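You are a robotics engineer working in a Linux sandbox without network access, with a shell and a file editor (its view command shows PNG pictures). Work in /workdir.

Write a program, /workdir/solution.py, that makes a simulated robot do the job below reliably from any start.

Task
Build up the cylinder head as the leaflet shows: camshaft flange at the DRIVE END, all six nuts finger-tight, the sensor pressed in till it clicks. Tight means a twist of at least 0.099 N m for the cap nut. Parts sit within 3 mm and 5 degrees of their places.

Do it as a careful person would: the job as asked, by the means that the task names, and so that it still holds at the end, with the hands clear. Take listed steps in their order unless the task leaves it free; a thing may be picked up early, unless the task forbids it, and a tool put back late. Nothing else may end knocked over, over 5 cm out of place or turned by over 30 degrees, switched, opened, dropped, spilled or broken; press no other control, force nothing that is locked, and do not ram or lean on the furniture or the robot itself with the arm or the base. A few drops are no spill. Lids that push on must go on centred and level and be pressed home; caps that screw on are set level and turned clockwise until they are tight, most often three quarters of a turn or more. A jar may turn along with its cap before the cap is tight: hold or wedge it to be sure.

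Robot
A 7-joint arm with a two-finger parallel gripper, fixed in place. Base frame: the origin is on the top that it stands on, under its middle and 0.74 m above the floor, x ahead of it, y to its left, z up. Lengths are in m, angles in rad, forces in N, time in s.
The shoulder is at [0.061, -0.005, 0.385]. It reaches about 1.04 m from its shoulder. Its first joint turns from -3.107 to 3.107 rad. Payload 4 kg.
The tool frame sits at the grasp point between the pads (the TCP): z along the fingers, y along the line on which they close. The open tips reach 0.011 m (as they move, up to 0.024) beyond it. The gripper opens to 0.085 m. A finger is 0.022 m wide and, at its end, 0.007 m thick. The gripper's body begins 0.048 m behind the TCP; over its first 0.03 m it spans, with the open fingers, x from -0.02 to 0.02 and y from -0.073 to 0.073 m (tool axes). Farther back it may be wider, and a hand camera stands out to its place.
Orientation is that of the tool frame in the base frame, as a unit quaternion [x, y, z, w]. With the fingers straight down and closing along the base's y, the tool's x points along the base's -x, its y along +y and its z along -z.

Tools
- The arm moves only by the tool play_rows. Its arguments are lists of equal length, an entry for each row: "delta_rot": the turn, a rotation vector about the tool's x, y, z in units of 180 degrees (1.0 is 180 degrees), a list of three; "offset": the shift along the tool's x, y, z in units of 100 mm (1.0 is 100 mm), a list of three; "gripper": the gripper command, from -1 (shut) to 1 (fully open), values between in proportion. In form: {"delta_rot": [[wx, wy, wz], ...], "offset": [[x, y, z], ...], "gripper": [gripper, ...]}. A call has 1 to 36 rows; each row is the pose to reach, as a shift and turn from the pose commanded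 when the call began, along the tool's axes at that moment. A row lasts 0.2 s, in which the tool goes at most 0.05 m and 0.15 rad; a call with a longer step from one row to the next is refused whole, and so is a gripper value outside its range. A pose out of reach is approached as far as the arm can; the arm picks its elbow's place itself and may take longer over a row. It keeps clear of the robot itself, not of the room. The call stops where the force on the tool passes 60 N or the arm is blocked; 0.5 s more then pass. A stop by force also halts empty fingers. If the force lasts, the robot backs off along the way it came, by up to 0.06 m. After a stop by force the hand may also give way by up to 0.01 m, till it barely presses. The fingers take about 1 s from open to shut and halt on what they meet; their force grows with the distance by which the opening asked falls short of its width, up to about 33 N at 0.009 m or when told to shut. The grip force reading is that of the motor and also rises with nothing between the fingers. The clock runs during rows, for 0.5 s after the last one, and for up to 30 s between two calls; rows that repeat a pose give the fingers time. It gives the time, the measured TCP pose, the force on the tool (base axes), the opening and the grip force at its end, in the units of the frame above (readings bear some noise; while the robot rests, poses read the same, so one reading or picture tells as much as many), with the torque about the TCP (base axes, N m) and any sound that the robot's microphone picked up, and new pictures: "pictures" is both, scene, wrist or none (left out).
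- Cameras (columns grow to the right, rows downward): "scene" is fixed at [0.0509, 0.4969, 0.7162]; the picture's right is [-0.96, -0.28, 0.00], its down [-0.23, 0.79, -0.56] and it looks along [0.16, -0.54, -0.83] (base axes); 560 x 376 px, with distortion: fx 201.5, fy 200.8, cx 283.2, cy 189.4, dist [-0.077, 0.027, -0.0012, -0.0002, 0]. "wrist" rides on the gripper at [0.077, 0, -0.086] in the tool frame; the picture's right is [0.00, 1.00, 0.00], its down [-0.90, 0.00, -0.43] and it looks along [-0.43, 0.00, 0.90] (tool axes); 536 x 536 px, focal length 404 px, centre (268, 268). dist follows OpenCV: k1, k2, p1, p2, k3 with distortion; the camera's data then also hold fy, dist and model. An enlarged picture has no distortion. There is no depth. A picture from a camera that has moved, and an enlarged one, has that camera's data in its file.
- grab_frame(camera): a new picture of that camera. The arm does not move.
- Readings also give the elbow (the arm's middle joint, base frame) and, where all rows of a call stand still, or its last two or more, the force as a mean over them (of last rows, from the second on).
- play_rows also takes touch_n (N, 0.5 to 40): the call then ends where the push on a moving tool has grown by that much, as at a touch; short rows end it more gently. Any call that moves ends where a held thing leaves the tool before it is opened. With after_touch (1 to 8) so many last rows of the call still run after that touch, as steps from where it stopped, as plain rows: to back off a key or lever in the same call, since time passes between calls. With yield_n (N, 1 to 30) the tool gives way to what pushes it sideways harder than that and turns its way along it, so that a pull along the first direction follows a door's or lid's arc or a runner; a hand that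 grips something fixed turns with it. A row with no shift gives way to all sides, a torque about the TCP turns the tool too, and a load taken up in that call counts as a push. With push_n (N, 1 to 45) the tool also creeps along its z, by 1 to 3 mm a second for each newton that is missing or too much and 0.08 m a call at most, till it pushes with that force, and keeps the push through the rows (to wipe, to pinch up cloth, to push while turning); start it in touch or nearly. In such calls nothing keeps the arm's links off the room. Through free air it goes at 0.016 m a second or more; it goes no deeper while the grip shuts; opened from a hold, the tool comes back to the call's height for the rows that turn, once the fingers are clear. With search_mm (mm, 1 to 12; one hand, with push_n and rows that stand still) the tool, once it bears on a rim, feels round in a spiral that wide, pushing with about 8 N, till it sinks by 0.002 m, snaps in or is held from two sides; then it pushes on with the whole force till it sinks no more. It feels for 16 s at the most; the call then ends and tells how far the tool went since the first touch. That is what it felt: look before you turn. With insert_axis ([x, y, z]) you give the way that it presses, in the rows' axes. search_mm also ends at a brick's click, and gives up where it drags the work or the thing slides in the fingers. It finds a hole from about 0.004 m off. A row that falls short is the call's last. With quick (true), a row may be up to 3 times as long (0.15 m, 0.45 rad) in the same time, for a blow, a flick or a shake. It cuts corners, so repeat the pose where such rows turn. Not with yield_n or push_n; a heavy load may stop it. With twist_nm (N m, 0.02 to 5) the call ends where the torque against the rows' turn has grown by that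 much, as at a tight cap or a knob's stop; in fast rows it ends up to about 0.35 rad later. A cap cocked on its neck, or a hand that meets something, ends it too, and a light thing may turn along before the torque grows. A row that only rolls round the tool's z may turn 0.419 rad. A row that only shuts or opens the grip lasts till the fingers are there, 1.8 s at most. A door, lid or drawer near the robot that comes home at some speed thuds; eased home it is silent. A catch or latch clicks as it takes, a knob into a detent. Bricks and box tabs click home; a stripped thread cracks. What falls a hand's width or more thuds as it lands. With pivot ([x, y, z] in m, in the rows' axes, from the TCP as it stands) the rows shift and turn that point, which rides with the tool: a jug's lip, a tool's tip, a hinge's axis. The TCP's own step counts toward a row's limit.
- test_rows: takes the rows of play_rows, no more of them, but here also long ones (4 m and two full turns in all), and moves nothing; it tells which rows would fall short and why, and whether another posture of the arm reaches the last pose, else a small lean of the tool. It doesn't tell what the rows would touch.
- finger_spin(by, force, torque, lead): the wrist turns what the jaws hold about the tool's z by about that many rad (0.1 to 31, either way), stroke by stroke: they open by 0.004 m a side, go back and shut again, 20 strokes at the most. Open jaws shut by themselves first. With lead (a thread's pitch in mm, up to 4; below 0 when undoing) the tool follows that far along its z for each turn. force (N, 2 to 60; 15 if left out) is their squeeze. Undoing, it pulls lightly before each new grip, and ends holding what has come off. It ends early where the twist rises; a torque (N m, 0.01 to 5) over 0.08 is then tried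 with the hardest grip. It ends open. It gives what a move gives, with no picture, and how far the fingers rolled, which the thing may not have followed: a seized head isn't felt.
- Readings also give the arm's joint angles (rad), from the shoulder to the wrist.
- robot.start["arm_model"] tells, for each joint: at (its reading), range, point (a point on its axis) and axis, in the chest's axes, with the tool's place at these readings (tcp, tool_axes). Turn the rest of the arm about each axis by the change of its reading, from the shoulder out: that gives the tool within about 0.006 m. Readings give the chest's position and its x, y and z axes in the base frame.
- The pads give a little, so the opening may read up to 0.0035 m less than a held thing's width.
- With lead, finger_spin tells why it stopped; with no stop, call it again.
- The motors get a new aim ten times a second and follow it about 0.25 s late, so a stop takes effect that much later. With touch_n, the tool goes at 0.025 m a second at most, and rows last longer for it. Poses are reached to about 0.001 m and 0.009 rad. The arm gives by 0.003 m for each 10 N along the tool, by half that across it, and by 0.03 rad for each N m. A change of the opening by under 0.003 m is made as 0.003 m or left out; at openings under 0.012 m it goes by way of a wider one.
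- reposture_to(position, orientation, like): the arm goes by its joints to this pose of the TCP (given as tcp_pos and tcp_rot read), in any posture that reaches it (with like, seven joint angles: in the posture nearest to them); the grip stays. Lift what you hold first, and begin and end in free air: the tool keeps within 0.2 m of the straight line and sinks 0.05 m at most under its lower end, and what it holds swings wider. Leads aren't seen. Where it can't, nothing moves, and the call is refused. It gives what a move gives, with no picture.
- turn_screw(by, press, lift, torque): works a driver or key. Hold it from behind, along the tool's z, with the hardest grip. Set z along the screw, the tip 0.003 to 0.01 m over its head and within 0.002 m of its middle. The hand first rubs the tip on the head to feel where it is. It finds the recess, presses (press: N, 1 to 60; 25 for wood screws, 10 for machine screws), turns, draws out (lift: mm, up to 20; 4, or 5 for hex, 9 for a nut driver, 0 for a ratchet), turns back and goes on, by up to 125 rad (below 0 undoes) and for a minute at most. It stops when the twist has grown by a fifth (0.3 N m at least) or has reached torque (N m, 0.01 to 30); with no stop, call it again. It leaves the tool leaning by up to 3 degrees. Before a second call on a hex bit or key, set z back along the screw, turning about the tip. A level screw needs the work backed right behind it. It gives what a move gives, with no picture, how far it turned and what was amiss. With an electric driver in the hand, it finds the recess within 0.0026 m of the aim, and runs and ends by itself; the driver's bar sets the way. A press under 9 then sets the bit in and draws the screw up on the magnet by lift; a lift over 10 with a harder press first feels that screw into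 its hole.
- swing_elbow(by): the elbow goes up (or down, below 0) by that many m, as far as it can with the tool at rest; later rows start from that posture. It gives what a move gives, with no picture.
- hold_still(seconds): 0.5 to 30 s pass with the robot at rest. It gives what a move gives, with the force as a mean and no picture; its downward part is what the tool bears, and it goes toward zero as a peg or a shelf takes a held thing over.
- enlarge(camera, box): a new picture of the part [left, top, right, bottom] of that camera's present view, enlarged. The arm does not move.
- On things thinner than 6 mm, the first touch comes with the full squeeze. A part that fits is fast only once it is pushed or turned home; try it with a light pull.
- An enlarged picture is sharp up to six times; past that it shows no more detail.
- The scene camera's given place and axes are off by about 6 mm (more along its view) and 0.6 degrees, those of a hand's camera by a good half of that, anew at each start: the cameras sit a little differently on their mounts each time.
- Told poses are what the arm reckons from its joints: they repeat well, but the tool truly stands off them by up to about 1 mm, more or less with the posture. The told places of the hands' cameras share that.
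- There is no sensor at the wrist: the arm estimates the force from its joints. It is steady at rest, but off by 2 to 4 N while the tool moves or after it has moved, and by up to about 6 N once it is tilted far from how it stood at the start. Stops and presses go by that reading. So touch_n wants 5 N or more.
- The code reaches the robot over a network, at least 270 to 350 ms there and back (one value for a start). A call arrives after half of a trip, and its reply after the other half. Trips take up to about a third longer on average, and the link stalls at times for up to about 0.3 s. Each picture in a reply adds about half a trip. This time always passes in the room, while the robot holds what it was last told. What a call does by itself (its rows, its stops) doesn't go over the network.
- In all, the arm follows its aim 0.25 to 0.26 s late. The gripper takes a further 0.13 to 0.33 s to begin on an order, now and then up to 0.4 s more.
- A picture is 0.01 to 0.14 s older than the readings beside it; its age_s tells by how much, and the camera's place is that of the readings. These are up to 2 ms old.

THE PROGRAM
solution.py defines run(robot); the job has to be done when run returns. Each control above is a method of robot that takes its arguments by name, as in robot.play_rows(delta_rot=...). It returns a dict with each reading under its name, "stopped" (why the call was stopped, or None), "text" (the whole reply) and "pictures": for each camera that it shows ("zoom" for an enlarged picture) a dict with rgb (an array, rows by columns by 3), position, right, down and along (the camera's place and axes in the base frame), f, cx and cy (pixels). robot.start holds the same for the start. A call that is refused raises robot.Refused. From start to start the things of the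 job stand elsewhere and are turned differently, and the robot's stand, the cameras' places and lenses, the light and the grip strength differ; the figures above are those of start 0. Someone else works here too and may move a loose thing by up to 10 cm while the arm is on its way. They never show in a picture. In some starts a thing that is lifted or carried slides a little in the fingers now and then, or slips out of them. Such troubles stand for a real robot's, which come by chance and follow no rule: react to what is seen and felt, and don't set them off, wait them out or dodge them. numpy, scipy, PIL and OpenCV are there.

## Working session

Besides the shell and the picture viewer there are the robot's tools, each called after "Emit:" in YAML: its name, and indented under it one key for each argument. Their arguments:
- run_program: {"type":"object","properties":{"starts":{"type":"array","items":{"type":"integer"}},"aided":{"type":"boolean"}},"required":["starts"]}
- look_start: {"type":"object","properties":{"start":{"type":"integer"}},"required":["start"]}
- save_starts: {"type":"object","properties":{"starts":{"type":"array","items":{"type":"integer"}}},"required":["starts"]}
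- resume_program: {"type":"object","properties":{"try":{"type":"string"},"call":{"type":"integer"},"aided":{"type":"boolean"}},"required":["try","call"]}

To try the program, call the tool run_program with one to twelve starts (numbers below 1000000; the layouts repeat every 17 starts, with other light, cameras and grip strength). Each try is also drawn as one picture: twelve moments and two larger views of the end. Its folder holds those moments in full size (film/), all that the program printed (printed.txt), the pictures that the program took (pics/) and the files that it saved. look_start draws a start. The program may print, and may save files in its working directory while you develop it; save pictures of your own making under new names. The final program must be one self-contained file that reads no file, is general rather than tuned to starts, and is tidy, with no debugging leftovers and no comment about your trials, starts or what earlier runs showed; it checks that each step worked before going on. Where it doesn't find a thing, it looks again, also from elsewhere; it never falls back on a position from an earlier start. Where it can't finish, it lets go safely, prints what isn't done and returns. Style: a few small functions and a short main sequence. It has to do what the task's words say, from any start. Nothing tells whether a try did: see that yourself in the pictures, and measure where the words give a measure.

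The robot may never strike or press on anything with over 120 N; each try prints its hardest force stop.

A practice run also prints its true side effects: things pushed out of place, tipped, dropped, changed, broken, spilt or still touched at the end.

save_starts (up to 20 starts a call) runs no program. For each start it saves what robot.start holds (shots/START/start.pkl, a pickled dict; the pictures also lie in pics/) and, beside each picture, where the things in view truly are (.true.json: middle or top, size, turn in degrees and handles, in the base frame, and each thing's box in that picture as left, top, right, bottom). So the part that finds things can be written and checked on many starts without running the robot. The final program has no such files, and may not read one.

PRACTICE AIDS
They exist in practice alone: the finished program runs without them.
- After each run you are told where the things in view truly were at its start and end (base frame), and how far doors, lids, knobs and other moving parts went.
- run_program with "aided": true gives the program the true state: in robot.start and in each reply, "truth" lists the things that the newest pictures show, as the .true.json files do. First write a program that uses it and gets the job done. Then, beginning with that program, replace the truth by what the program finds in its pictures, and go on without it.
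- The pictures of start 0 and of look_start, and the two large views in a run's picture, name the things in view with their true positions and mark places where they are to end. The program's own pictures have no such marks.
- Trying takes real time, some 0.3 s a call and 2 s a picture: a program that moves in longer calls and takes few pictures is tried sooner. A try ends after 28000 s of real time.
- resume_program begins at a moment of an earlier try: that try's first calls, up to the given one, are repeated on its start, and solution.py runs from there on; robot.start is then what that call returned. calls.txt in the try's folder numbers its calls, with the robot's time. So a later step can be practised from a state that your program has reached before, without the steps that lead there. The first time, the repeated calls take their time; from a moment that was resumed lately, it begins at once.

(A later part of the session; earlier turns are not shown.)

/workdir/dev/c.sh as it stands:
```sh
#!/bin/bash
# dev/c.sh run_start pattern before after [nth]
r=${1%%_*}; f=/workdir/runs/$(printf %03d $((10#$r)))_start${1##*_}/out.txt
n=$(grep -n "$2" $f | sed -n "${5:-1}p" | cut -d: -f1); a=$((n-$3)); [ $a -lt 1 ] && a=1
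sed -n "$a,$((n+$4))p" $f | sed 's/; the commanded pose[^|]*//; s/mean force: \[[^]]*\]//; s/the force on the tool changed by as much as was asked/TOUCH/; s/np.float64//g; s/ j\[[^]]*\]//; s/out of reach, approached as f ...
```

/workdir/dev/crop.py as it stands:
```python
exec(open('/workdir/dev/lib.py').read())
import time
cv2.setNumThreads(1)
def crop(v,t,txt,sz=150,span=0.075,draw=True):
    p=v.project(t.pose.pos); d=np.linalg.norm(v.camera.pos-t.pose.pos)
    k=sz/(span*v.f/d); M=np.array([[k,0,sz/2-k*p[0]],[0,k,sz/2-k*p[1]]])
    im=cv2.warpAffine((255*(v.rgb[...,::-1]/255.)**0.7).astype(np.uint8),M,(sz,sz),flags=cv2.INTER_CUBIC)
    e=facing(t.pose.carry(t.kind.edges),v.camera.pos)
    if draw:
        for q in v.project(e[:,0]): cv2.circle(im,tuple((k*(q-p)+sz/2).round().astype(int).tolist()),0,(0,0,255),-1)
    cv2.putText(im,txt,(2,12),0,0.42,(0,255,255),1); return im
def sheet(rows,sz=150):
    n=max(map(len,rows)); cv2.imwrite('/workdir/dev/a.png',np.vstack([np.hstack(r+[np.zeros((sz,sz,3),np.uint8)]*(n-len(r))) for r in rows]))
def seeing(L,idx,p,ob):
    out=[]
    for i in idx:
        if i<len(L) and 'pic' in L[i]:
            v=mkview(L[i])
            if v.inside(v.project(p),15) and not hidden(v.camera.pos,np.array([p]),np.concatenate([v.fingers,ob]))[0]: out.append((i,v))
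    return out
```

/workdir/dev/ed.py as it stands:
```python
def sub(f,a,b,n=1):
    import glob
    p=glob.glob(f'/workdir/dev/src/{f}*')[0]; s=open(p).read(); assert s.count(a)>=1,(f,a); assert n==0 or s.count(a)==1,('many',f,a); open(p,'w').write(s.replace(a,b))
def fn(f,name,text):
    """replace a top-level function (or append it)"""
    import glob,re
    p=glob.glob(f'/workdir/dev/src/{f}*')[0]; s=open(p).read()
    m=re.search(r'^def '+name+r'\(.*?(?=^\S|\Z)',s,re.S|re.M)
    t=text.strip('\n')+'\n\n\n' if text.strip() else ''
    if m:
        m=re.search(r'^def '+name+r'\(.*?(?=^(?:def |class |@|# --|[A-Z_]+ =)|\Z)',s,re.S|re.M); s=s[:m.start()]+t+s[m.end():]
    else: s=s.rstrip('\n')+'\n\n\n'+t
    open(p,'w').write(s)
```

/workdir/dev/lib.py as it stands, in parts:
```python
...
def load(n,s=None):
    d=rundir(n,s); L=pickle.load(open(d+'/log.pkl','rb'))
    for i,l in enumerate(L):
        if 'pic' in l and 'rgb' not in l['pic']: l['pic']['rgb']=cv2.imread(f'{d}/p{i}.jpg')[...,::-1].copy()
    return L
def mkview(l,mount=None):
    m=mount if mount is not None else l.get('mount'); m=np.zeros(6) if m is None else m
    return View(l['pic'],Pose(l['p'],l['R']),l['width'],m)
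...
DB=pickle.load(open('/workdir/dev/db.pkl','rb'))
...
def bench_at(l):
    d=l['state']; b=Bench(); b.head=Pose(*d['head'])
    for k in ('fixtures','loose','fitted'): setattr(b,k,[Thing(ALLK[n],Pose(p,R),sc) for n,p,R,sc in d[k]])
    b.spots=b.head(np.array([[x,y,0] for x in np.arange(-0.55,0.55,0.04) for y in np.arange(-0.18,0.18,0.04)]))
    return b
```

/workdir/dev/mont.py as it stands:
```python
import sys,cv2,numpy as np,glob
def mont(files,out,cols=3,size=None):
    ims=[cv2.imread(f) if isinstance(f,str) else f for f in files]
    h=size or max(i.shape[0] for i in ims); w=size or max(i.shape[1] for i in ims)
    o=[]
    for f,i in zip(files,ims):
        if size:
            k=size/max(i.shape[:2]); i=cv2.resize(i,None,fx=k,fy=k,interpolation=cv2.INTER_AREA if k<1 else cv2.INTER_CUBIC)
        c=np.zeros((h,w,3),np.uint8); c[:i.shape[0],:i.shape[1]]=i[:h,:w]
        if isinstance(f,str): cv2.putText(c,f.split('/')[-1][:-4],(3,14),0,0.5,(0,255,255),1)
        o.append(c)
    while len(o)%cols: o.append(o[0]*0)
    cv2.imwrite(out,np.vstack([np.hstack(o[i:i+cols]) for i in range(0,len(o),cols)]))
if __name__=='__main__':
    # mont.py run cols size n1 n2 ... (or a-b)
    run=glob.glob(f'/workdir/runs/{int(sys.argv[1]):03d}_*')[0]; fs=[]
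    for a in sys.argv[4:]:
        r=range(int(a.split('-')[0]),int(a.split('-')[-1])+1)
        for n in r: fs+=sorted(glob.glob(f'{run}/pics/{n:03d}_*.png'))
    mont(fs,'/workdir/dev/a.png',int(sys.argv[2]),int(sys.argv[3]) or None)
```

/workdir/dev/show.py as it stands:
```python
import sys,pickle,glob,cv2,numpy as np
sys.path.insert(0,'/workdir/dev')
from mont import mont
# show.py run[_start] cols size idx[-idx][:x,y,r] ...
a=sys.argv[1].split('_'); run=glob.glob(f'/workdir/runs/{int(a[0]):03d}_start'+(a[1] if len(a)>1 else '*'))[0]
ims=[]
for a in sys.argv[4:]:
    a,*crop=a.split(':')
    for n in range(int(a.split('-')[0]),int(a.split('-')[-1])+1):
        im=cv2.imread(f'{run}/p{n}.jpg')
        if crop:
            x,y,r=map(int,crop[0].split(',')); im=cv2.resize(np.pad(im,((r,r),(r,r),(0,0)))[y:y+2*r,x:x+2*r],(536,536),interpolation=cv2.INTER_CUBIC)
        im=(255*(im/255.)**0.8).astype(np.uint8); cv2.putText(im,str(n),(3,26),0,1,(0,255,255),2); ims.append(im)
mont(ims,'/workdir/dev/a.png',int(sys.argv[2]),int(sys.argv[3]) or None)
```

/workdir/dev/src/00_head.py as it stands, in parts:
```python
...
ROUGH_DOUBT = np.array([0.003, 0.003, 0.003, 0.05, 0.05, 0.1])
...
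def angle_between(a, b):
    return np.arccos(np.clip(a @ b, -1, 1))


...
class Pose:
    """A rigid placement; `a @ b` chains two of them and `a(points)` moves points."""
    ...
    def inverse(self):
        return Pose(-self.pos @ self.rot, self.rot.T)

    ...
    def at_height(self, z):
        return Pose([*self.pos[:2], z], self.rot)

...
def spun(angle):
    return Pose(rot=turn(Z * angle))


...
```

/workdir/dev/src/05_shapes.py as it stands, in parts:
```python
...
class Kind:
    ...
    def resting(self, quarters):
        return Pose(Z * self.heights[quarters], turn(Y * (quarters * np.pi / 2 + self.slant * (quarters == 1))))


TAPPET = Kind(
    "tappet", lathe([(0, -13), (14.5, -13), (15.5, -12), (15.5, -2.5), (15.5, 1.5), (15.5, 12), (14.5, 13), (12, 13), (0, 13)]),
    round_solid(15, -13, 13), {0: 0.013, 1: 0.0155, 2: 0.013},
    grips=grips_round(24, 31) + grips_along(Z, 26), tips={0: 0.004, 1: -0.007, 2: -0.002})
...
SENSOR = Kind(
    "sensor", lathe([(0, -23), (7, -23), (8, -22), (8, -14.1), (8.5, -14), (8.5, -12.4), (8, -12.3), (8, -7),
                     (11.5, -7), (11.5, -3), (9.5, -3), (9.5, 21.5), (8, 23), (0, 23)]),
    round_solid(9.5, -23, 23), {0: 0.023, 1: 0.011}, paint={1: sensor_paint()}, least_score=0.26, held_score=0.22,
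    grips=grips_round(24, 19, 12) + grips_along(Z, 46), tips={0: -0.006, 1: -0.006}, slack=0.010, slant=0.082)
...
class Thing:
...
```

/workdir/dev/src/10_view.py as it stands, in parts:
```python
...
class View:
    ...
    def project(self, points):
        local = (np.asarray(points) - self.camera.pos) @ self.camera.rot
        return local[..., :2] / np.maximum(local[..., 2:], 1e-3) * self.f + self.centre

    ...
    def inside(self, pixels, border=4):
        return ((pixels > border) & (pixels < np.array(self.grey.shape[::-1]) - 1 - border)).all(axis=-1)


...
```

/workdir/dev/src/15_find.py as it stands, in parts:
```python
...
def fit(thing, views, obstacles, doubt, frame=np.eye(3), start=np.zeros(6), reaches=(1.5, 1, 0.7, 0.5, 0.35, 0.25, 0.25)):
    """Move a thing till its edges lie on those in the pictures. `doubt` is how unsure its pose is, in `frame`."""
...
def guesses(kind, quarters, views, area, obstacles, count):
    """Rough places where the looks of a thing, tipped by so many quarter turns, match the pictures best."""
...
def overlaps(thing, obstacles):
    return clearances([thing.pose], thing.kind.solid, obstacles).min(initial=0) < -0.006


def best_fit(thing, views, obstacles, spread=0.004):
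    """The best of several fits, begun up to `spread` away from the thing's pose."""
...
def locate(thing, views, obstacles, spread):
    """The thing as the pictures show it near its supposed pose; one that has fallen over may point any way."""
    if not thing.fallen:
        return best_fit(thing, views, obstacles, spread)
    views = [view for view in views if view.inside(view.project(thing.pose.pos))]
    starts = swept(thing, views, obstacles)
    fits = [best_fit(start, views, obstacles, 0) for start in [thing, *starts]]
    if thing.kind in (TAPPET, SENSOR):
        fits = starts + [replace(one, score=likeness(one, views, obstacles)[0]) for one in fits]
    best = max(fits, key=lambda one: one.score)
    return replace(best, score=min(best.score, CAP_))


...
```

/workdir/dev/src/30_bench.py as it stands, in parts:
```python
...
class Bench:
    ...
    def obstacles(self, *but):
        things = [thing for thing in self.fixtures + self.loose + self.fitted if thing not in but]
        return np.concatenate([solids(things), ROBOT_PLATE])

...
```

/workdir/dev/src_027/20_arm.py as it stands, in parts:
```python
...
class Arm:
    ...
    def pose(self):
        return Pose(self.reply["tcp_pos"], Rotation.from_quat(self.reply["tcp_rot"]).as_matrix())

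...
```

```bash
cd /workdir && cat /tmp/lt2.py; echo ------; cat /tmp/sw.py; echo -----; cat /tmp/sw5.py; echo ----; cat dev/debug.py dev/quiet.py dev/skip.py dev/none.py; grep -n "sensor" runs/028_start32/out.txt | cut -c1-150 | head -60
```

```text
import pickle,itertools,numpy as np
D,shifts=pickle.load(open('/tmp/tt.pkl','rb'))
F={'add':lambda e,c:e+c,'add.7':lambda e,c:e+.7*c,'geo':lambda e,c:np.sqrt(e.clip(0)*c.clip(0)),'geo2':lambda e,c:np.cbrt(e.clip(0)*c.clip(0)**2),'geo3':lambda e,c:(e.clip(0)*c.clip(0)**3)**.25}
for k_,f in F.items():
    o=''
    for m in (1,3):
        err=[];bad=0;sc=[];E=[];Cc=[]
        for s,R,n in D:
            for c in itertools.combinations(range(len(R)),m):
                c=list(c); r=R[c].sum(0); N=np.maximum(n[c].sum(0),1)[...,None]; e=r[:,0]/N[:,0]; ct=r[:,5]/N[:,5]-(r[:,3]+r[:,4])/(N[:,3]+N[:,4]); S=f(e,ct); y,k=np.unravel_index(S.argmax(),S.shape)
                err.append(np.linalg.norm(shifts[k])*1000); bad+=min(y,24-y)>2; sc.append(S.max()); E.append(e[y,k]); Cc.append(ct[y,k])
        o+=f' | {m}: bad {bad}/{len(err)} err {np.percentile(err,[50,90,100]).round(1)} sc {np.percentile(sc,[0,50]).round(2)} e{np.percentile(E,[0,50]).round(2)} c{np.percentile(Cc,[0,50]).round(2)}'
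    print(k_,o)
------
exec(open('/workdir/dev/lib.py').read())
import time
cv2.setNumThreads(1)
def crop(v,t,txt,sz=150):
    p=v.project(t.pose.pos); d=np.linalg.norm(v.camera.pos-t.pose.pos)
    k=sz/(0.075*v.f/d); M=np.array([[k,0,sz/2-k*p[0]],[0,k,sz/2-k*p[1]]])
    im=cv2.warpAffine((255*(v.rgb[...,::-1]/255.)**0.6).astype(np.uint8),M,(sz,sz),flags=cv2.INTER_CUBIC)
    e=facing(t.pose.carry(t.kind.edges),v.camera.pos)
    for q in v.project(e[::2,0]): cv2.circle(im,tuple((k*(q-p)+sz/2).round().astype(int).tolist()),0,(0,0,255),-1)
    cv2.putText(im,txt,(2,12),0,0.42,(0,255,255),1); return im
def nearest(V,t,ob):
    c=[v for v in V if v.inside(v.project(t.pose.pos),15) and not hidden(v.camera.pos,t.pose.pos[None]+0.005*Z,np.concatenate([v.fingers,ob]))[0]]
    return max(c,key=lambda v:unit(v.camera.pos-t.pose.pos)[2]) if c else V[0]
def cases():
    for s in range(17):
        if s!=13: yield f'{s}',views_of(s),bench_of(s)
    for s in (0,1,2,3,5,7,12,16):
        L=load(27,s); n=[i for i,l in enumerate(L) if 'look_at' in l['tag']][0]
        yield f'27_{s}',[mkview(l,L[n]['mount']) for l in L[:n]],bench_at(L[n])
if __name__=='__main__':
  ims=[]
  for name,V,b in cases():
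    old=[t for t in b.loose if t.kind is SENSOR][0]; ob=b.obstacles(old); t0=time.time()
    G=guesses(SENSOR,1,V,b.whole(),ob,3); t1=time.time(); out=[]
    for g in G:
        S=swept(g,V,ob); F=[best_fit(x,V,ob,0) for x in S]; f=max(F,key=lambda t:t.score); out.append((f,g,S))
    f,g,S=max(out,key=lambda x:x[0].score+0.15*x[1].score)
    print(name,'old',round(old.score,2),'|',' '.join(f'g{g.score:.2f} s{S[0].score:.2f} f{f.score:.2f} d{np.linalg.norm(f.pose.pos-old.pose.pos)*1000:.0f} |' for f,g,S in out),f'z{f.pose.pos[2]*1000:.1f} tilt{np.degrees(angle_between(f.pose.rot[:,2],Z)):.0f} {t1-t0:.0f}+{time.time()-t1:.0f}s',flush=True)
    ims.append(crop(nearest(V,f,ob),f,f'{name} {f.score:.2f}'))
  cv2.imwrite('/workdir/dev/a.png',np.vstack([np.hstack(ims[i:i+8]) for i in (0,8,16)]))
-----
__name__='x'
exec(open('/tmp/sw.py').read())
ims=[]
for name,V,b in cases():
    old=[t for t in b.loose if t.kind is SENSOR][0]; ob=b.obstacles(old); t0=time.time()
    G=guesses(SENSOR,1,V,b.whole(),ob,6); t1=time.time()
    out=[(locate(g,V,ob,0),g) for g in G]
    f,g=max(out,key=lambda x:x[0].score+0.15*x[1].score)
    print(name,f'{f.score:.2f} g{g.score:.2f}','false',[f'{o.score:.2f}/{h.score:.2f}'+'o'*int(overlaps(o,ob)) for o,h in out if np.linalg.norm(o.pose.pos-f.pose.pos)>0.005],f'z{f.pose.pos[2]*1000:.1f} tilt{np.degrees(angle_between(f.pose.rot[:,2],Z)):.0f} {t1-t0:.0f}+{time.time()-t1:.0f}s',flush=True)
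    ims.append(crop(nearest(V,f,ob),f,f'{name} {f.score:.2f}'))
cv2.imwrite('/workdir/dev/a.png',np.vstack([np.hstack(ims[i:i+8]) for i in (0,8,16)]))
----
# ---- development only
import pickle, time, sys
LOG=[]; SEEN={}
cv2.setNumThreads(1)
np.set_printoptions(precision=4,suppress=True,linewidth=170)
_Arm,_Bench=Arm,Bench
class Arm(_Arm):
    def __init__(s,robot): _Arm.__init__(s,robot); SEEN['arm']=s
class Bench(_Bench):
    def __init__(s): _Bench.__init__(s); SEEN['bench']=s
def dump_things(L): return [(t.kind.name,t.pose.pos,t.pose.rot,t.score) for t in L]
def state():
    b=SEEN.get('bench')
    return None if b is None else dict(head=(b.head.pos,b.head.rot),fixtures=dump_things(b.fixtures),loose=dump_things(b.loose),fitted=dump_things(b.fitted))
class Spy:
    def __init__(s,robot): s.r=robot; s.start=robot.start; s.Refused=robot.Refused; s.last=robot.start; s.n=0; s.t0=time.time()
    def __getattr__(s,name):
        def f(**kw):
            s.n+=1
            r=getattr(s.r,name)(**kw)
            fr=sys._getframe(1); st=[]
            while fr and len(st)<6: st.append(fr.f_code.co_name); fr=fr.f_back
            st=[n for n in st if n not in('play','call','look','<listcomp>','<genexpr>')]
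            if name in('grab_frame','enlarge'):
                pic=dict(list(r['pictures'].values())[0]); rgb=pic.pop('rgb')
                cv2.imwrite(f'p{len(LOG)}.jpg',rgb[...,::-1],[cv2.IMWRITE_JPEG_QUALITY,97,cv2.IMWRITE_JPEG_SAMPLING_FACTOR,cv2.IMWRITE_JPEG_SAMPLING_FACTOR_444])
                LOG.append(dict(tag=f'c{s.n} '+st[0],pic=pic,p=np.array(s.last['tcp_pos']),R=Rotation.from_quat(s.last['tcp_rot']).as_matrix(),width=s.last['width'],truth=r.get('truth'),mount=SEEN['arm'].mount.copy(),call=s.n,state=state()))
                print(f'  [{s.n}] pic {len(LOG)-1} {st[0]}')
                if len(LOG)%10==0: pickle.dump(LOG,open('log.pkl','wb'))
            elif name!='test_rows':
                s.last=r
                known=('clock','tcp_','wrist_','width','grip_force','joint angles','elbow','joints allow','chest')
                extra=[l for l in r['text'].split('\n') if not l.startswith(known)]
                o=' '.join(f'{k}={v}' for k,v in kw.items() if k not in('delta_rot','offset','gripper','position','orientation','like','insert_axis'))
                if name=='play_rows': o+=f" n{len(kw['gripper'])}"
                else: o=name+' '+str(np.round(r['joint angles'],1).tolist())
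                h=SEEN['bench'].head; R=Rotation.from_quat(r['tcp_rot']).as_matrix()
                e='H'+str((h.inverse()(r['tcp_pos'])*1000).round(1).tolist()).replace(' ','')
                print(f"  [{s.n}] {st[0]}<{st[1]} {o} t{r['clock']:.0f} {e} L{np.degrees(np.arccos(min(1,-R[2,2]))):.0f} F{np.round(r['wrist_force']).astype(int).tolist()} w{r['width']*1000:.1f} e{100*unit(np.cross(Z,SEEN['arm'].wrist(Pose(r['tcp_pos'],R))))@(r['elbow']-SEEN['arm'].shoulder):.0f} j{np.round(r['joint angles'][4:],1).tolist()}".replace(', ',','),' | '.join(extra))
            return r
        return f
_run=run
def run(robot):
    import contextlib,traceback
    spy=Spy(robot); tb=None
    with open('out.txt','w',buffering=1) as f, contextlib.redirect_stdout(f):
        try: _run(spy)
        except Exception: tb=traceback.format_exc(); print(tb)
    LOG.append(dict(tag='meta',start={k:v for k,v in robot.start.items() if k!='pictures'},scene=robot.start['pictures']['scene']['position'],state=state(),mount=SEEN['arm'].mount))
    pickle.dump(LOG,open('log.pkl','wb'))
    L=[l for l in open('out.txt') if not l.startswith(' ')]
    print(''.join(L[-8:])[-600:], 'real',round(time.time()-spy.t0),'calls',spy.n)
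_steps=steps
def steps():
    S=list(_steps())
    return [S[i] for i in (4,8,9,10,11,12,15,18)]
796: look sensor [np.float64(0.0)] [ 1.  0. -0. -0.  0. 42.]
797:the sensor is not where it was; trying again
807: look sensor [np.float64(0.17)] [  10.  -17.    0.    0.    0. 2477.]
808:the sensor is not where it was; trying again
818: look sensor [np.float64(0.0)] [ 1.  0. -0. -0.  0. 36.]
819:the sensor is not where it was; trying again
829: look sensor [np.float64(0.0)] [ 1.  0. -0. -0. -0. 30.]
830:the sensor is not where it was; trying again
850: look sensor [np.float64(0.62), np.float64(0.62)] [ -0.   0.   0.  -0.   0. -51.]
851: plan sensor q1 c43 w48 False False
854: look sensor [np.float64(0.64), np.float64(0.64)] [ 0. -0.  1. -4.  2.  9.]
859:the sensor slipped out of the fingers; trying again
868: plan sensor q0 c14 w19 True True
871: look sensor [np.float64(0.13)] [ 1.  2. -2.  0. -0.  5.]
872:the sensor is not where it was; trying again
880:there is no room to take the sensor; trying again
904: plan sensor q0 c96 w0 True False
907: look sensor [np.float64(0.07)] [ 0.  0. -0.  0.  0.  0.]
908:the sensor is not where it was; trying again
942: plan sensor q0 c120 w0 True False
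946: plan sensor q0 c131 w0 True False
956: plan sensor q0 c47 w0 True False
960: look sensor [np.float64(0.11)] [ 1.  1. -0.  0.  0.  2.]
961:the sensor is not where it was; trying again
1001: plan sensor q0 c10 w19 True True
1004: look sensor [np.float64(0.14)] [ 2.  0. -2. -0.  0.  6.]
1005:the sensor is not where it was; trying again
1039: plan sensor q0 c120 w0 True False
1042: look sensor [np.float64(0.15)] [ 1. -1.  2. -0.  0. -3.]
1043:the sensor is not where it was; trying again
1068: plan sensor q0 c10 w19 True True
1071: look sensor [np.float64(0.27), np.float64(0.29)] [ 1. -2. -2.  0.  0.  0.]
1077:the fingers did not close well on the sensor; trying again
1101: plan sensor q0 c45 w0 True False
1104: look sensor [np.float64(0.12)] [ 1.  1. -1. -0.  0.  1.]
1105:the sensor is not where it was; trying again
1146: plan sensor q0 c74 w0 True False
1149: look sensor [np.float64(0.13)] [ 2.  0. -0.  0.  0. -2.]
1150:the sensor is not where it was; trying again
1184: plan sensor q0 c35 w0 True False
1187: look sensor [np.float64(0.14)] [ 1.  2. -1.  0.  0.  2.]
1188:the sensor is not where it was; trying again
1229: plan sensor q0 c41 w0 True False
1232: look sensor [np.float64(0.13)] [ 2.  1. -1.  0.  0.  2.]
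1233:the sensor is not where it was; trying again
1258: plan sensor q0 c52 w0 True False
1261: look sensor [np.float64(0.13)] [-0.  2. -1.  0.  0. -2.]
1262:the sensor is not where it was; trying again
1319:Stopped: no sensor is to be seen. Not fitted: {'sensor': 1}
```

```bash
cd /workdir && W=150 dev/c.sh 28_32 'look sensor' 6 75; python3 - <<'E'
import json,glob
for f in glob.glob('/workdir/runs/028_start32/*'):
    if not f.endswith('.jpg'): print(f)
E
```

```text
  [624] grip<run_nut_down  n1 t1593 H[188.5,26.2,181.8] L0 F[-1,0,-1] w22.5 e-1 
  [625] move<run_nut_down  n2 t1594 H[187.7,26.6,237.2] L0 F[0,1,-2] w22.5 e-2 
  [626] pic 78 inspect
 seated nut 0.62 -0.2 0.63 [  0.1  -0.2  -0.4   2.1  -1.5 -11.7]
  [627] travel<view_from_above  n14 t1599 H[-223.4,8.4,182.0] L13 F[1,-1,-1] w85.3 e-1 
  [628] pic 79 view_from_above
 look sensor [(0.0)] [ 1.  0. -0. -0.  0. 42.]
the sensor is not where it was; trying again
  [629] fit_part<run  n2 t1603 H[-223.1,8.4,237.1] L12 F[3,1,-2] w85.3 e-1 
  [630] travel<view_from_above  n5 t1605 H[-133.8,17.8,230.8] L13 F[0,-2,-1] w85.3 e-2 
  [631] pic 80 view_from_above
  [632] travel<view_from_above  n7 t1608 H[-342.0,3.5,228.9] L26 F[2,2,-2] w85.3 e1 
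  [633] pic 81 view_from_above
  [634] travel<view_from_above  n5 t1610 H[-259.8,55.2,229.2] L25 F[0,1,-1] w85.3 e-1 
  [635] pic 82 view_from_above
  [636] travel<view_from_above  n4 t1619 H[-228.0,8.1,182.8] L12 F[0,0,-1] w85.3 e-1 
  [637] pic 83 view_from_above
 look sensor [(0.17)] [  10.  -17.    0.    0.    0. 2477.]
the sensor is not where it was; trying again
  [638] fit_part<run  n2 t1622 H[-227.7,8.8,238.2] L12 F[0,2,-2] w85.3 e-1 
  [639] travel<view_from_above  n5 t1624 H[-137.8,18.9,230.6] L13 F[1,-1,-2] w85.3 e-2 
  [640] pic 84 view_from_above
  [641] travel<view_from_above  n7 t1627 H[-346.4,4.9,229.3] L25 F[1,0,-1] w85.3 e1 
  [642] pic 85 view_from_above
  [643] travel<view_from_above  n5 t1630 H[-264.7,56.3,229.3] L25 F[-1,0,0] w85.3 e-1 
  [644] pic 86 view_from_above
  [645] travel<view_from_above  n4 t1638 H[-227.1,8.2,183.4] L13 F[1,0,-1] w85.3 e-1 
  [646] pic 87 view_from_above
 look sensor [(0.0)] [ 1.  0. -0. -0.  0. 36.]
the sensor is not where it was; trying again
  [647] fit_part<run  n2 t1641 H[-227.7,8.5,238.7] L13 F[1,1,-2] w85.3 e-1 
  [648] travel<view_from_above  n5 t1643 H[-137.9,17.9,230.9] L13 F[-1,-2,-1] w85.3 e-2 
  [649] pic 88 view_from_above
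  [650] travel<view_from_above  n7 t1646 H[-346.2,4.5,228.7] L26 F[0,1,-1] w85.3 e1 
  [651] pic 89 view_from_above
  [652] travel<view_from_above  n5 t1648 H[-264.3,56.9,229.6] L25 F[2,0,-2] w85.3 e-1 
  [653] pic 90 view_from_above
  [654] travel<view_from_above  n4 t1657 H[-228.0,9.0,183.4] L13 F[1,1,-1] w85.3 e-1 
  [655] pic 91 view_from_above
 look sensor [(0.0)] [ 1.  0. -0. -0. -0. 30.]
the sensor is not where it was; trying again
  [656] fit_part<run  n2 t1660 H[-228.4,8.5,238.3] L13 F[0,1,-2] w85.3 e-1 
  [657] travel<view_from_above  n8 t1663 H[-330.5,180.5,309.0] L26 F[1,1,-1] w85.3 e0 
  [658] pic 92 view_from_above
  [659] travel<view_from_above  n7 t1666 H[-528.4,65.8,308.8] L25 F[0,1,0] w85.3 e5 
  [660] pic 93 view_from_above
  [661] travel<view_from_above  n16 t1671 H[-320.1,-98.6,309.8] L26 F[1,-1,0] w85.3 e0 
  [662] pic 94 view_from_above
  [663] travel<view_from_above  n8 t1674 H[-107.9,-138.6,309.6] L26 F[1,0,0] w85.3 e1 
  [664] pic 95 view_from_above
  [665] travel<view_from_above  n8 t1677 H[110.7,-144.8,309.1] L25 F[0,-1,-3] w85.3 e1 
  [666] pic 96 view_from_above
  [667] travel<view_from_above  n9 t1680 H[380.4,-74.5,309.7] L25 F[0,1,0] w85.3 e4 
  [668] pic 97 view_from_above
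  [669] travel<view_from_above  n8 t1683 H[387.1,137.2,309.8] L26 F[1,0,-1] w85.3 e-1 
  [670] pic 98 view_from_above
  [671] travel<view_from_above  n8 t1686 H[135.1,147.5,308.7] L13 F[0,1,0] w85.3 e-1 
  [672] pic 99 view_from_above
  [673] travel<view_from_above  n15 t1702 H[-254.2,-31.9,178.0] L0 F[0,-1,1] w85.3 e6 
  [674] pic 100 view_from_above
 look sensor [(0.62), (0.62)] [ -0.   0.   0.  -0.   0. -51.]
 plan sensor q1 c43 w48 False False
  [675] travel<approach  n12 t1708 H[-244.7,6.2,82.1] L45 F[2,0,-2] w64.5 e8 
  [676] pic 101 approach
 look sensor [(0.64), (0.64)] [ 0. -0.  1. -4.  2.  9.]
  [677] move<grasp  n1 t1713 H[-245.1,5.7,68.1] L45 F[1,0,-1] w64.5 e8 
  [678] feel<grasp touch_n=8 n5 t1716 H[-245.4,6.1,28.4] L45 F[2,2,-1] w64.5 e8 
  [679] grip<grasp  n1 t1718 H[-245.5,6.0,28.2] L45 F[2,1,-2] w46.5 e8 
  [680] travel<carry  n13 t1720 H[-245.4,6.5,191.1] L44 F[2,1,-3] w27.5 e8 stopped in row 4: the held thing left the tool
the sensor slipped out of the fingers; trying again
  [681] fit_part<run  n2 t1721 H[-245.3,6.4,245.9] L44 F[2,2,-3] w0.0 e7 
  [682] travel<view_from_above  n11 t1726 H[-121.4,12.3,229.2] L25 F[-1,1,0] w84.8 e13 
  [683] raise_elbow<travel swing_elbow [1.1,0.4,0.4,2.2,0.3,0.8,-2.3] t1728 H[-121.6,12.1,229.2] L25 F[-2,1,0] w84.8 e5 OOR: row 1
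  [684] pic 102 view_from_above
  [685] travel<view_from_above  n7 t1731 H[-283.3,-5.5,229.0] L25 F[-1,2,-2] w84.8 e8 
  [686] pic 103 view_from_above
  [687] travel<view_from_above  n5 t1733 H[-200.9,62.2,229.4] L26 F[-1,0,-2] w84.8 e5 
  [688] pic 104 view_from_above
 plan sensor q0 c14 w19 True True
  [689] travel<approach  n17 t1747 H[-107.4,-113.5,109.4] L15 F[0,0,-2] w35.2 e-5 
  [690] pic 105 approach
 look sensor [(0.13)] [ 1.  2. -2.  0. -0.  5.]
/workdir/runs/028_start32/film
/workdir/runs/028_start32/calls.txt
/workdir/runs/028_start32/solution.py
/workdir/runs/028_start32/printed.txt
/workdir/runs/028_start32/out.txt
/workdir/runs/028_start32/pics
/workdir/runs/028_start32/log.pkl
/workdir/runs/028_start32/film.png
```

```bash
cd /workdir && python3 dev/show.py 28_32 4 360 79 83 100 101 102 103 104 105; cat runs/028_start32/printed.txt | tail -30 | cut -c1-200; python3 - <<'E'
exec(open('/workdir/dev/lib.py').read())
L=load(28,32)
for i in (78,79,83,87,100,101,105,106,110):
    b=bench_at(L[i]); 
    for t in b.loose: print(i,t.kind.name,(b.head.inverse()(t.pose.pos)*1000).round(),(b.head.rot.T@t.pose.rot[:,2]).round(2),round(t.score,2))
print([ (t['name'],(b.head.inverse()(t['centre'])*1000).round(),t['yaw'],t['tilt']) for t in DB[15]['T'] if 'sensor' in t['name']])
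print(b.head.pos, [(t.kind.name,(b.head.inverse()(t.pose.pos)*1000).round()) for t in b.fixtures])
E
```

```text
the sensor is not where it was; trying again
the fingers did not close well on the sensor; trying again
the sensor is not where it was; trying again
the sensor is not where it was; trying again
the sensor is not where it was; trying again
the sensor is not where it was; trying again
the sensor is not where it was; trying again
Stopped: no sensor is to be seen. Not fitted: {'sensor': 1}
 real 2735 calls 1102
78 sensor [-229.    6.   10.] [ 0.37  0.92 -0.08] 0.6
79 sensor [-229.    6.   10.] [ 0.37  0.92 -0.08] 0.6
83 sensor [-234.    7.   10.] [ 0.4   0.91 -0.08] 0.67
87 sensor [-233.    6.   11.] [ 0.4   0.91 -0.08] 0.68
100 sensor [-233.    7.   11.] [ 0.39  0.92 -0.08] 0.6
101 sensor [-233.    7.   11.] [ 0.43  0.9  -0.08] 0.6
105 sensor [-109. -110.   24.] [ 0. -0.  1.] 0.35
[('sensor stand', array([-287.,  -17.,   12.]), 90.0, 0), ('camshaft sensor', array([-230.,    5.,   11.]), 159.0, 95)]
[0.325  0.2099 0.0001] [('cylinder head', array([0., 0., 0.])), ('leaflet', array([231., 237.,   1.])), ('sensor stand', array([-288.,  -17.,   12.])), ('camshaft rest', array([ -11., -141.,   -0.]))]
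```

View /workdir/dev/a.png

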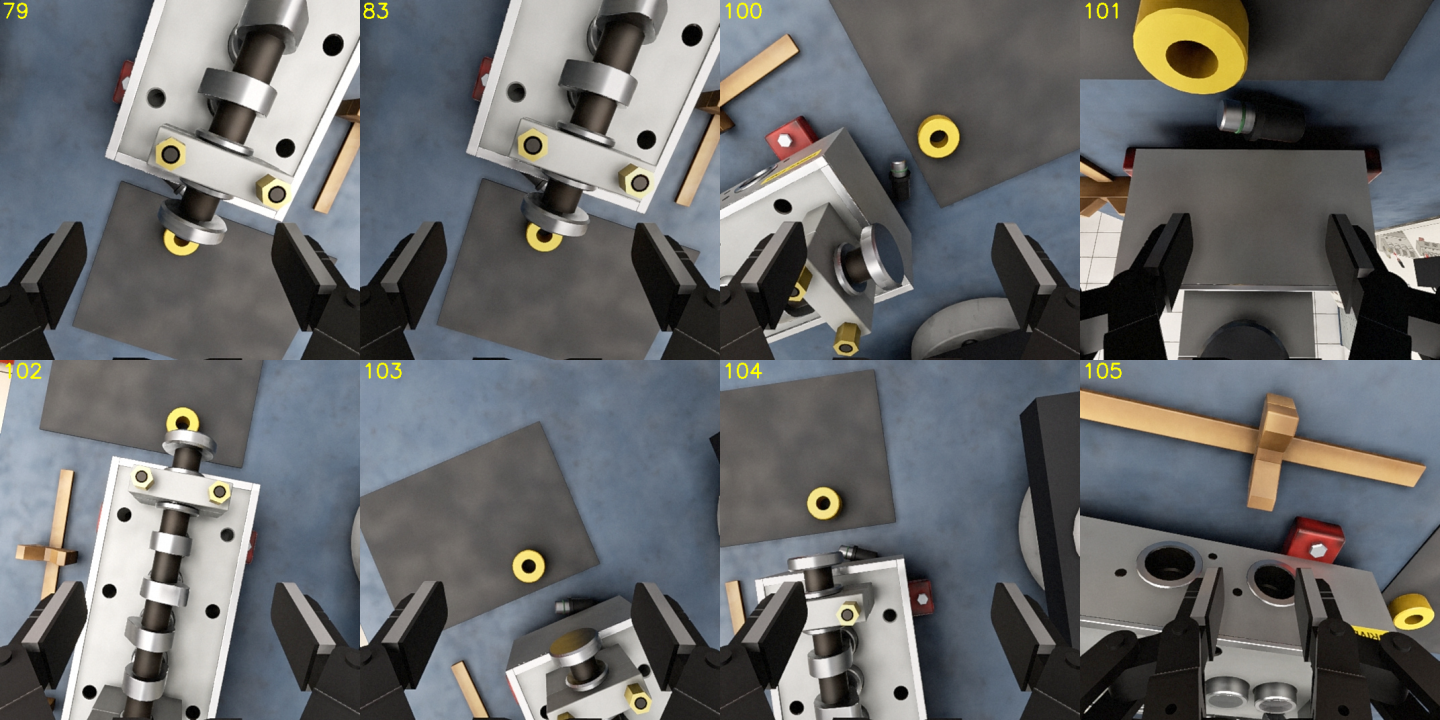

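```bash
cd /workdir && export OMP_NUM_THREADS=1 OPENBLAS_NUM_THREADS=1 && sed -i 's/min(best.score, CAP_)/min(best.score, 9)/' dev/src/15_find.py && cat > /tmp/s32.py <<'E'
exec(open('/workdir/dev/crop.py').read())
L=load(28,32)
b=bench_at(L[102]); ob=b.obstacles()
print([(i,l['tag']) for i,l in enumerate(L) if i>101][:90])
p=b.head([-0.233,0.007,0.011])
V=[mkview(L[i]) for i in (102,103,104)]
area=b.area(p,0.18,0.18)
rows=[]
for q in (0,1):
    G=guesses(SENSOR,q,V,area,ob,6); r=[]
    for g in G:
        t=locate(g,V,ob,0.006*q)
        print(q,(b.head.inverse()(g.pose.pos)*1000).round(),round(g.score,2),(b.head.inverse()(t.pose.pos)*1000).round(),round(t.score,2),overlaps(t,ob))
        r.append(crop(V[1],t,f'{t.score:.2f}'))
    rows.append(r)
t=Thing(SENSOR,Pose(p)@spun(0)@SENSOR.resting(1).at_height(0))
S=seeing(L,range(102,200),p,ob)
print([i for i,v in S])
rows.append([crop(v,t,str(i),draw=False) for i,v in S[:8]])
rows.append([crop(v,t,str(i),draw=False) for i,v in S[8:16]])
sheet(rows)
E
python3 /tmp/s32.py
```

```text
[(102, 'c684 view_from_above'), (103, 'c686 view_from_above'), (104, 'c688 view_from_above'), (105, 'c690 approach'), (106, 'c693 view_from_above'), (107, 'c695 view_from_above'), (108, 'c697 view_from_above'), (109, 'c700 view_from_above'), (110, 'c702 view_from_above'), (111, 'c704 view_from_above'), (112, 'c706 view_from_above'), (113, 'c708 view_from_above'), (114, 'c710 view_from_above'), (115, 'c712 view_from_above'), (116, 'c714 view_from_above'), (117, 'c716 view_from_above'), (118, 'c718 view_from_above'), (119, 'c720 view_from_above'), (120, 'c722 approach'), (121, 'c725 view_from_above'), (122, 'c727 view_from_above'), (123, 'c729 view_from_above'), (124, 'c731 view_from_above'), (125, 'c733 view_from_above'), (126, 'c735 view_from_above'),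 (127, 'c737 view_from_above'), (128, 'c739 view_from_above'), (129, 'c741 view_from_above'), (130, 'c743 view_from_above'), (131, 'c745 view_from_above'), (132, 'c747 view_from_above'), (133, 'c749 view_from_above'), (134, 'c751 view_from_above'), (135, 'c753 view_from_above'), (136, 'c755 view_from_above'), (137, 'c768 approach'), (138, 'c771 view_from_above'), (139, 'c773 view_from_above'), (140, 'c775 view_from_above'), (141, 'c777 view_from_above'), (142, 'c779 view_from_above'), (143, 'c781 view_from_above'), (144, 'c783 view_from_above'), (145, 'c785 view_from_above'), (146, 'c787 view_from_above'), (147, 'c789 view_from_above'), (148, 'c791 view_from_above'), (149, 'c793 view_from_above'), (150, 'c795 view_from_above'), (151, 'c797 view_from_above'), (152, 'c799 view_from_above'), (153, 'c801 view_from_above'), (154, 'c803 view_from_above'), (155, 'c805 view_from_above'), (156, 'c807 view_from_above'), (157, 'c809 approach'), (158, 'c812 view_from_above'), (159, 'c814 view_from_above'), (160, 'c816 view_from_above'), (161, 'c818 view_from_above'), (162, 'c820 view_from_above'), (163, 'c822 view_from_above'), (164, 'c824 view_from_above'), (165, 'c826 view_from_above'), (166, 'c828 view_from_above'), (167, 'c830 view_from_above'), (168, 'c832 view_from_above'), (169, 'c834 view_from_above'), (170, 'c836 view_from_above'), (171, 'c838 view_from_above'), (172, 'c840 view_from_above'), (173, 'c842 view_from_above'), (174, 'c844 approach'), (175, 'c847 view_from_above'), (176, 'c849 view_from_above'), (177, 'c851 view_from_above'), (178, 'c853 view_from_above'), (179, 'c855 view_from_above'), (180, 'c857 view_from_above'), (181, 'c859 view_from_above'), (182, 'c861 view_from_above'), (183, 'c863 view_from_above'), (184, 'c866 view_from_above'), (185, 'c868 view_from_above'),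 (186, 'c870 approach'), (187, 'c878 view_from_above'), (188, 'c880 view_from_above'), (189, 'c882 view_from_above'), (190, 'c884 view_from_above'), (191, 'c886 view_from_above')]
0 [-288.  -17.   24.] 0.16 [-288.  -19.   21.] 0.22 True
0 [-109. -111.   24.] 0.11 [-108. -111.   25.] 0.36 False
0 [-153. -109.   24.] 0.05 [-153. -110.   24.] 0.15 False
0 [-136. -111.   24.] 0.05 [-135. -111.   25.] 0.17 False
0 [-230.    1.   24.] 0.04 [-230.    2.   25.] 0.28 False
0 [ -87. -113.   24.] 0.04 [ -88. -113.   24.] 0.17 False
1 [-225.   15.   12.] 1.56 [-226.   15.   12.] 0.6 False
1 [-226.  -12.   12.] 1.07 [-225.   15.   12.] 0.61 True
1 [-178.   81.   12.] 0.91 [-172.   85.   12.] 0.12 True
1 [-193.   71.   12.] 0.76 [-221.   62.   12.] 0.0 True
1 [-147.   80.   12.] 0.68 [-172.   86.   12.] 0.14 True
1 [-215.   28.   12.] 0.67 [-211.   38.   12.] 0.19 True
[103, 104, 107, 112, 114, 121, 123, 129, 131, 139, 141, 143, 149, 151, 160, 166, 168, 176, 178, 180, 190, 192]
```

View /workdir/dev/a.png

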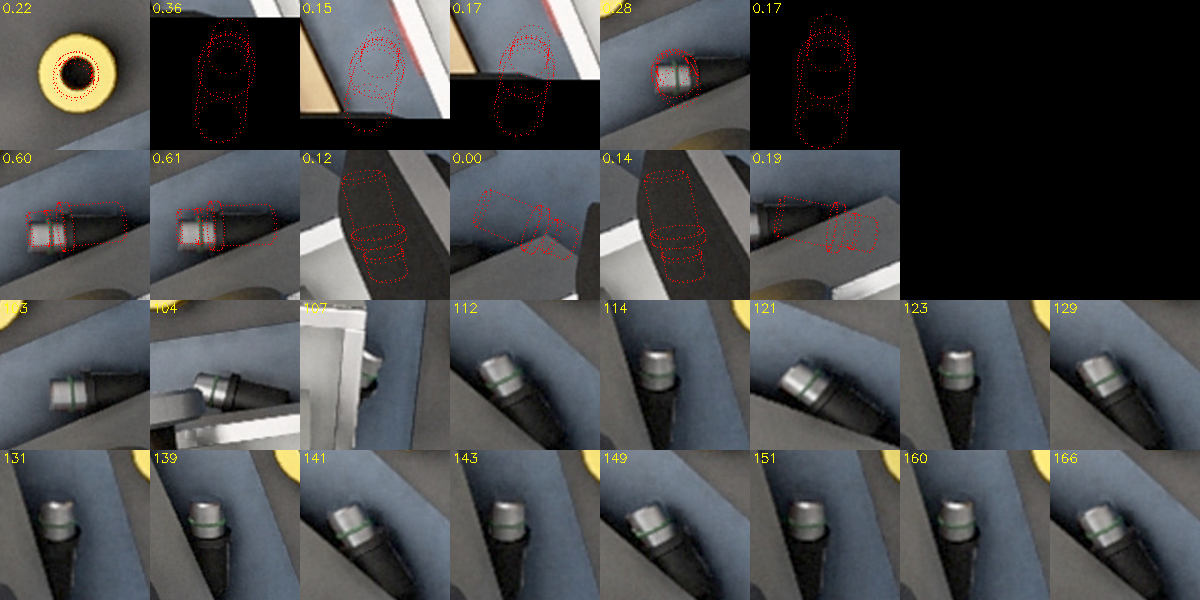

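```bash
cd /workdir && cat /tmp/lt.py; ls -la /tmp/*.pkl; cat /tmp/e.py | head -50; cat /tmp/d.py | head -50
```

```text
exec(open('/workdir/dev/crop.py').read())
CAP_=9
C=[(26,[0.389,-0.316,0.016],range(32,35)),(28,[0.362,-0.264,0.016],range(52,55)),(31,[0.306,-0.396,0.018],range(-9,-1)),(20,[0.45,-0.103,0.019],range(-9,-1)),(20,[0.377,-0.357,0.016],range(-9,-1)),(20,[0.45,-0.103,0.019],range(55,58))]
for s,p,idx in C:
    L=load(28,s); idx=[i%len(L) for i in idx]; b=bench_at(L[idx[0]]); V=[mkview(L[i]) for i in idx]; t0=time.time()
    area=b.area(np.array(p),0.18,0.18) if len(idx)==3 else b.whole()
    print(s,len(V),[(t.quarters,round(t.score,2),((t.pose.pos-p)*1000).round().astype(int).tolist()) for t in find(TAPPET,V,area,b.obstacles(),3,(0,1))],f'{time.time()-t0:.0f}s',flush=True)
# both readings of standing tappets in search pictures
for s,idx in ((26,range(32,35)),(23,None),(21,None)):
    L=load(28,s)
    if idx is None: i=[i for i,l in enumerate(L) if i>16 and 'view_from' in l['tag']][0]; idx=range(i,i+3)
    b=bench_at(L[idx[0]]); V=[mkview(L[i]) for i in idx]; o=[]
    for t in b.loose:
        if t.kind is TAPPET and sum(v.inside(v.project(t.pose.pos)) for v in V)>0:
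            o.append((round(best_fit(t,V,b.obstacles(t)).score,2),round(locate(Thing(TAPPET,Pose(t.pose.pos+0.0025*Z,TAPPET.resting(1).rot)),V,b.obstacles(t),0).score,2)))
    print(s,o,flush=True)
-rw-r--r-- 1 agent agent 16912657 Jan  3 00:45 /tmp/terms.pkl
-rw-r--r-- 1 agent agent 11366305 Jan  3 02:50 /tmp/tt.pkl
exec(open('/workdir/dev/ed.py').read())
import re
p='/workdir/dev/src/05_shapes.py'; s=open(p).read()
s=re.sub(r'^GREEN_RING, STEEL.*\n','',s,flags=re.M); s=re.sub(r'^TAPPET_WALL.*\n','',s,flags=re.M); open(p,'w').write(s)
fn('05','band','''
def marks(points, normal, other=None):
    """Points of a surface in the form of edges."""
    return [[np.array(point) / 1000, Z, normal, normal if other is None else other] for point in points]


def band(radius, heights, mirrored=None):
    """Marks round a cylinder's wall; with `mirrored`, they show only where the wall mirrors that side of the room."""
    return np.concatenate([marks([radius * out + z * Z for z in heights], out,
                                 None if mirrored is None else 2 * (out @ mirrored) * out - mirrored)
                           for out in np.pad(polygon(24), ((0, 0), (0, 1)))])
''')
sub('05','''LIGHT, GREEN, WARM = np.eye(3)
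''','''LIGHT, GREEN, WARM = np.eye(3)
GREEN_RING, STEEL, BLACK = band(8.5, [-13.2]), band(8, [-21, -19, -17, -10, -8.5]), band(9.5, range(0, 21, 4))
SHINE = band(15.5, [-11, -8, -5, 5, 8, 11], -X)
ROUND_SHINE = np.array(marks([*itertools.product([0], (-19, -17, 17, 19), (-9, -3, 3, 9)),
                              *itertools.product([-10], (-9, -3, 3, 9), (-17, -15.5, 15.5, 17))], -X))
''')
fn('15','likeness','''
def likeness(thing, views, obstacles, shifts=np.zeros((1, 3))):
    """For each shift of a fallen thing, how well its edges show, and the tones of its surfaces where they tell."""
    def mean(marks, tone=None, hiding=obstacles):
        total, count = np.zeros(len(shifts)), 0
        for view in views:
            shown = visible_edges(view, thing.pose.carry(marks), hiding)
            if len(shown):
                samples = view.sample(view.field if tone is None else view.tones, view.project(shown[:, :1] + shifts))
                weights = doubled(edge_normals(view, shown)) if tone is None else np.tile(tone, (len(shown), 1))
                total, count = total + np.einsum("nkc,nc->k", samples, weights), count + len(shown)
        return total / count if count > 5 else total * np.nan

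    edges = thing.kind.edges
    lengthwise = np.abs(edges[:, 1, 2]) > 0.5
    if thing.kind is TAPPET:
        around = mean(ROUND_SHINE, LIGHT, np.concatenate([obstacles, thing.pose.carry(round_solid(14, -13, 13))]))
        scores = 0.5 * (mean(edges[~lengthwise]) + mean(SHINE, LIGHT) - around)
    elif thing.kind is SENSOR:
        green, contrast = mean(GREEN_RING, GREEN) - mean(STEEL, GREEN), mean(STEEL, LIGHT) - mean(BLACK, LIGHT)
        scores = np.cbrt((mean(edges) + 0.5 * mean(edges[lengthwise])).clip(0) * green.clip(0, 1) * contrast.clip(0, 0.7))
    else:
        scores = mean(edges)
    return np.nan_to_num(scores)
''')
fn('15','swept','''
def swept(thing, views, obstacles):
exec(open('/workdir/dev/lib.py').read())
ims=[]
for s in (0,3,5,7,12,16):
    L=load(27,s); txt=open(rundir(27,s)+'/out.txt').read(); txt=txt[txt.index('plan sensor'):]
    import re
    for i in map(int,re.findall(r'pic (\d+) look_at',txt)):
        b=bench_at(L[i]); th=[t for t in b.loose if t.kind is SENSOR][0]; v=mkview(L[i])
        im=overlay(v,[th],scale=2,obst=b.obstacles(th)); c=(v.project(th.pose.pos)*2).astype(int).clip(130,1072-130)
        im=im[c[1]-130:c[1]+130,c[0]-130:c[0]+130].copy(); cv2.putText(im,f'{s}:{i}',(2,14),0,0.5,(0,255,255),1); ims.append(im)
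while len(ims)%5: ims.append(ims[0]*0)
cv2.imwrite('dev/a.png',np.vstack([np.hstack(ims[i:i+5]) for i in range(0,len(ims),5)]))
```

```bash
cd /workdir && export OMP_NUM_THREADS=1 OPENBLAS_NUM_THREADS=1 && cat > /tmp/lt3.py <<'E'
exec(open('/workdir/dev/crop.py').read())
C=[(26,[0.389,-0.316,0.016],range(32,35)),(28,[0.362,-0.264,0.016],range(52,55)),(31,[0.306,-0.396,0.018],range(-9,-1)),(20,[0.45,-0.103,0.019],range(-9,-1)),(20,[0.377,-0.357,0.016],range(-9,-1)),(20,[0.45,-0.103,0.019],range(55,58))]
e=TAPPET.edges; r=np.hypot(e[:,0,0],e[:,0,1])
TOP=replace(TAPPET,edges=e[(e[:,0,2]>0.0125)&(r>0.0135)])
def top(t,V,ob):
    return fit(Thing(TOP,t.pose),V,ob,ROUGH_DOUBT/10,reaches=(0.7,0.5)).score
def both(p,V,ob):
    u=best_fit(Thing(TAPPET,Pose(p).at_height(0.0145)),V,ob,0.004)
    l=locate(Thing(TAPPET,Pose(p).at_height(0.017)@Pose(rot=TAPPET.resting(1).rot)),V,ob,0)
    return f'u{u.score:.2f} top{top(u,V,ob):.2f} z{u.pose.pos[2]*1000:.0f} t{np.degrees(angle_between(u.pose.rot[:,2],Z)):.0f} | l{l.score:.2f} f{best_fit(l,V,ob,0).score:.2f}'
for s,p,idx in C:
    L=load(28,s); idx=[i%len(L) for i in idx]; b=bench_at(L[idx[0]]); V=[mkview(L[i]) for i in idx]
    print('LY',s,len(V),both(np.array(p),V,b.obstacles()),flush=True)
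for s,idx in ((26,range(32,35)),(23,None),(21,None),(28,None),(20,None),(31,None),(17,None),(22,None)):
    L=load(28,s)
    if idx is None:
        i=[i for i,l in enumerate(L) if i>16 and 'view_from' in l['tag']][0]; idx=range(i,i+3)
    b=bench_at(L[idx[0]]); V=[mkview(L[i]) for i in idx if 'pic' in L[i]]; o=[]
    for t in b.loose:
        n=sum(v.inside(v.project(t.pose.pos)) for v in V)
        if t.kind is TAPPET and n>0: print('ST',s,n,both(t.pose.pos,V,b.obstacles(t)),flush=True)
E
python3 /tmp/lt3.py
```

```text
LY 26 3 u0.30 top0.27 z16 t0 | l0.65 f0.37
LY 28 3 u0.25 top0.27 z14 t0 | l0.79 f0.29
LY 31 8 u0.34 top0.28 z17 t0 | l0.90 f0.41
LY 20 8 u0.31 top0.25 z15 t0 | l0.83 f0.37
LY 20 8 u0.29 top0.27 z16 t0 | l0.64 f0.38
LY 20 3 u0.28 top0.31 z13 t0 | l0.90 f0.38
ST 26 3 u0.63 top0.53 z16 t0 | l0.71 f0.27
ST 23 3 u0.48 top0.00 z14 t0 | l0.00 f0.00
ST 23 2 u0.56 top0.52 z11 t0 | l0.52 f0.24
ST 23 3 u0.63 top0.56 z14 t0 | l0.69 f0.25
ST 21 3 u0.58 top0.55 z12 t0 | l0.52 f0.23
ST 21 3 u0.55 top0.63 z16 t4 | l0.76 f0.20
ST 21 1 u0.46 top0.00 z14 t0 | l0.00 f0.11
ST 21 3 u0.57 top0.58 z13 t0 | l0.53 f0.22
ST 21 1 u0.62 top0.51 z15 t0 | l0.55 f0.28
ST 21 3 u0.59 top0.43 z15 t0 | l0.75 f0.23
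ST 28 3 u0.56 top0.58 z14 t6 | l0.71 f0.25
ST 20 2 u0.52 top0.60 z14 t0 | l0.55 f0.26
ST 20 3 u0.64 top0.54 z15 t0 | l0.81 f0.26
ST 20 3 u0.47 top0.62 z12 t0 | l0.48 f0.18
ST 20 2 u0.61 top0.47 z13 t0 | l0.84 f0.24
ST 31 1 u0.64 top0.40 z17 t0 | l0.66 f0.27
ST 31 3 u0.48 top0.56 z13 t0 | l0.52 f0.21
ST 31 3 u0.62 top0.54 z15 t0 | l0.68 f0.26
ST 31 3 u0.37 top0.40 z14 t0 | l0.76 f0.25
```

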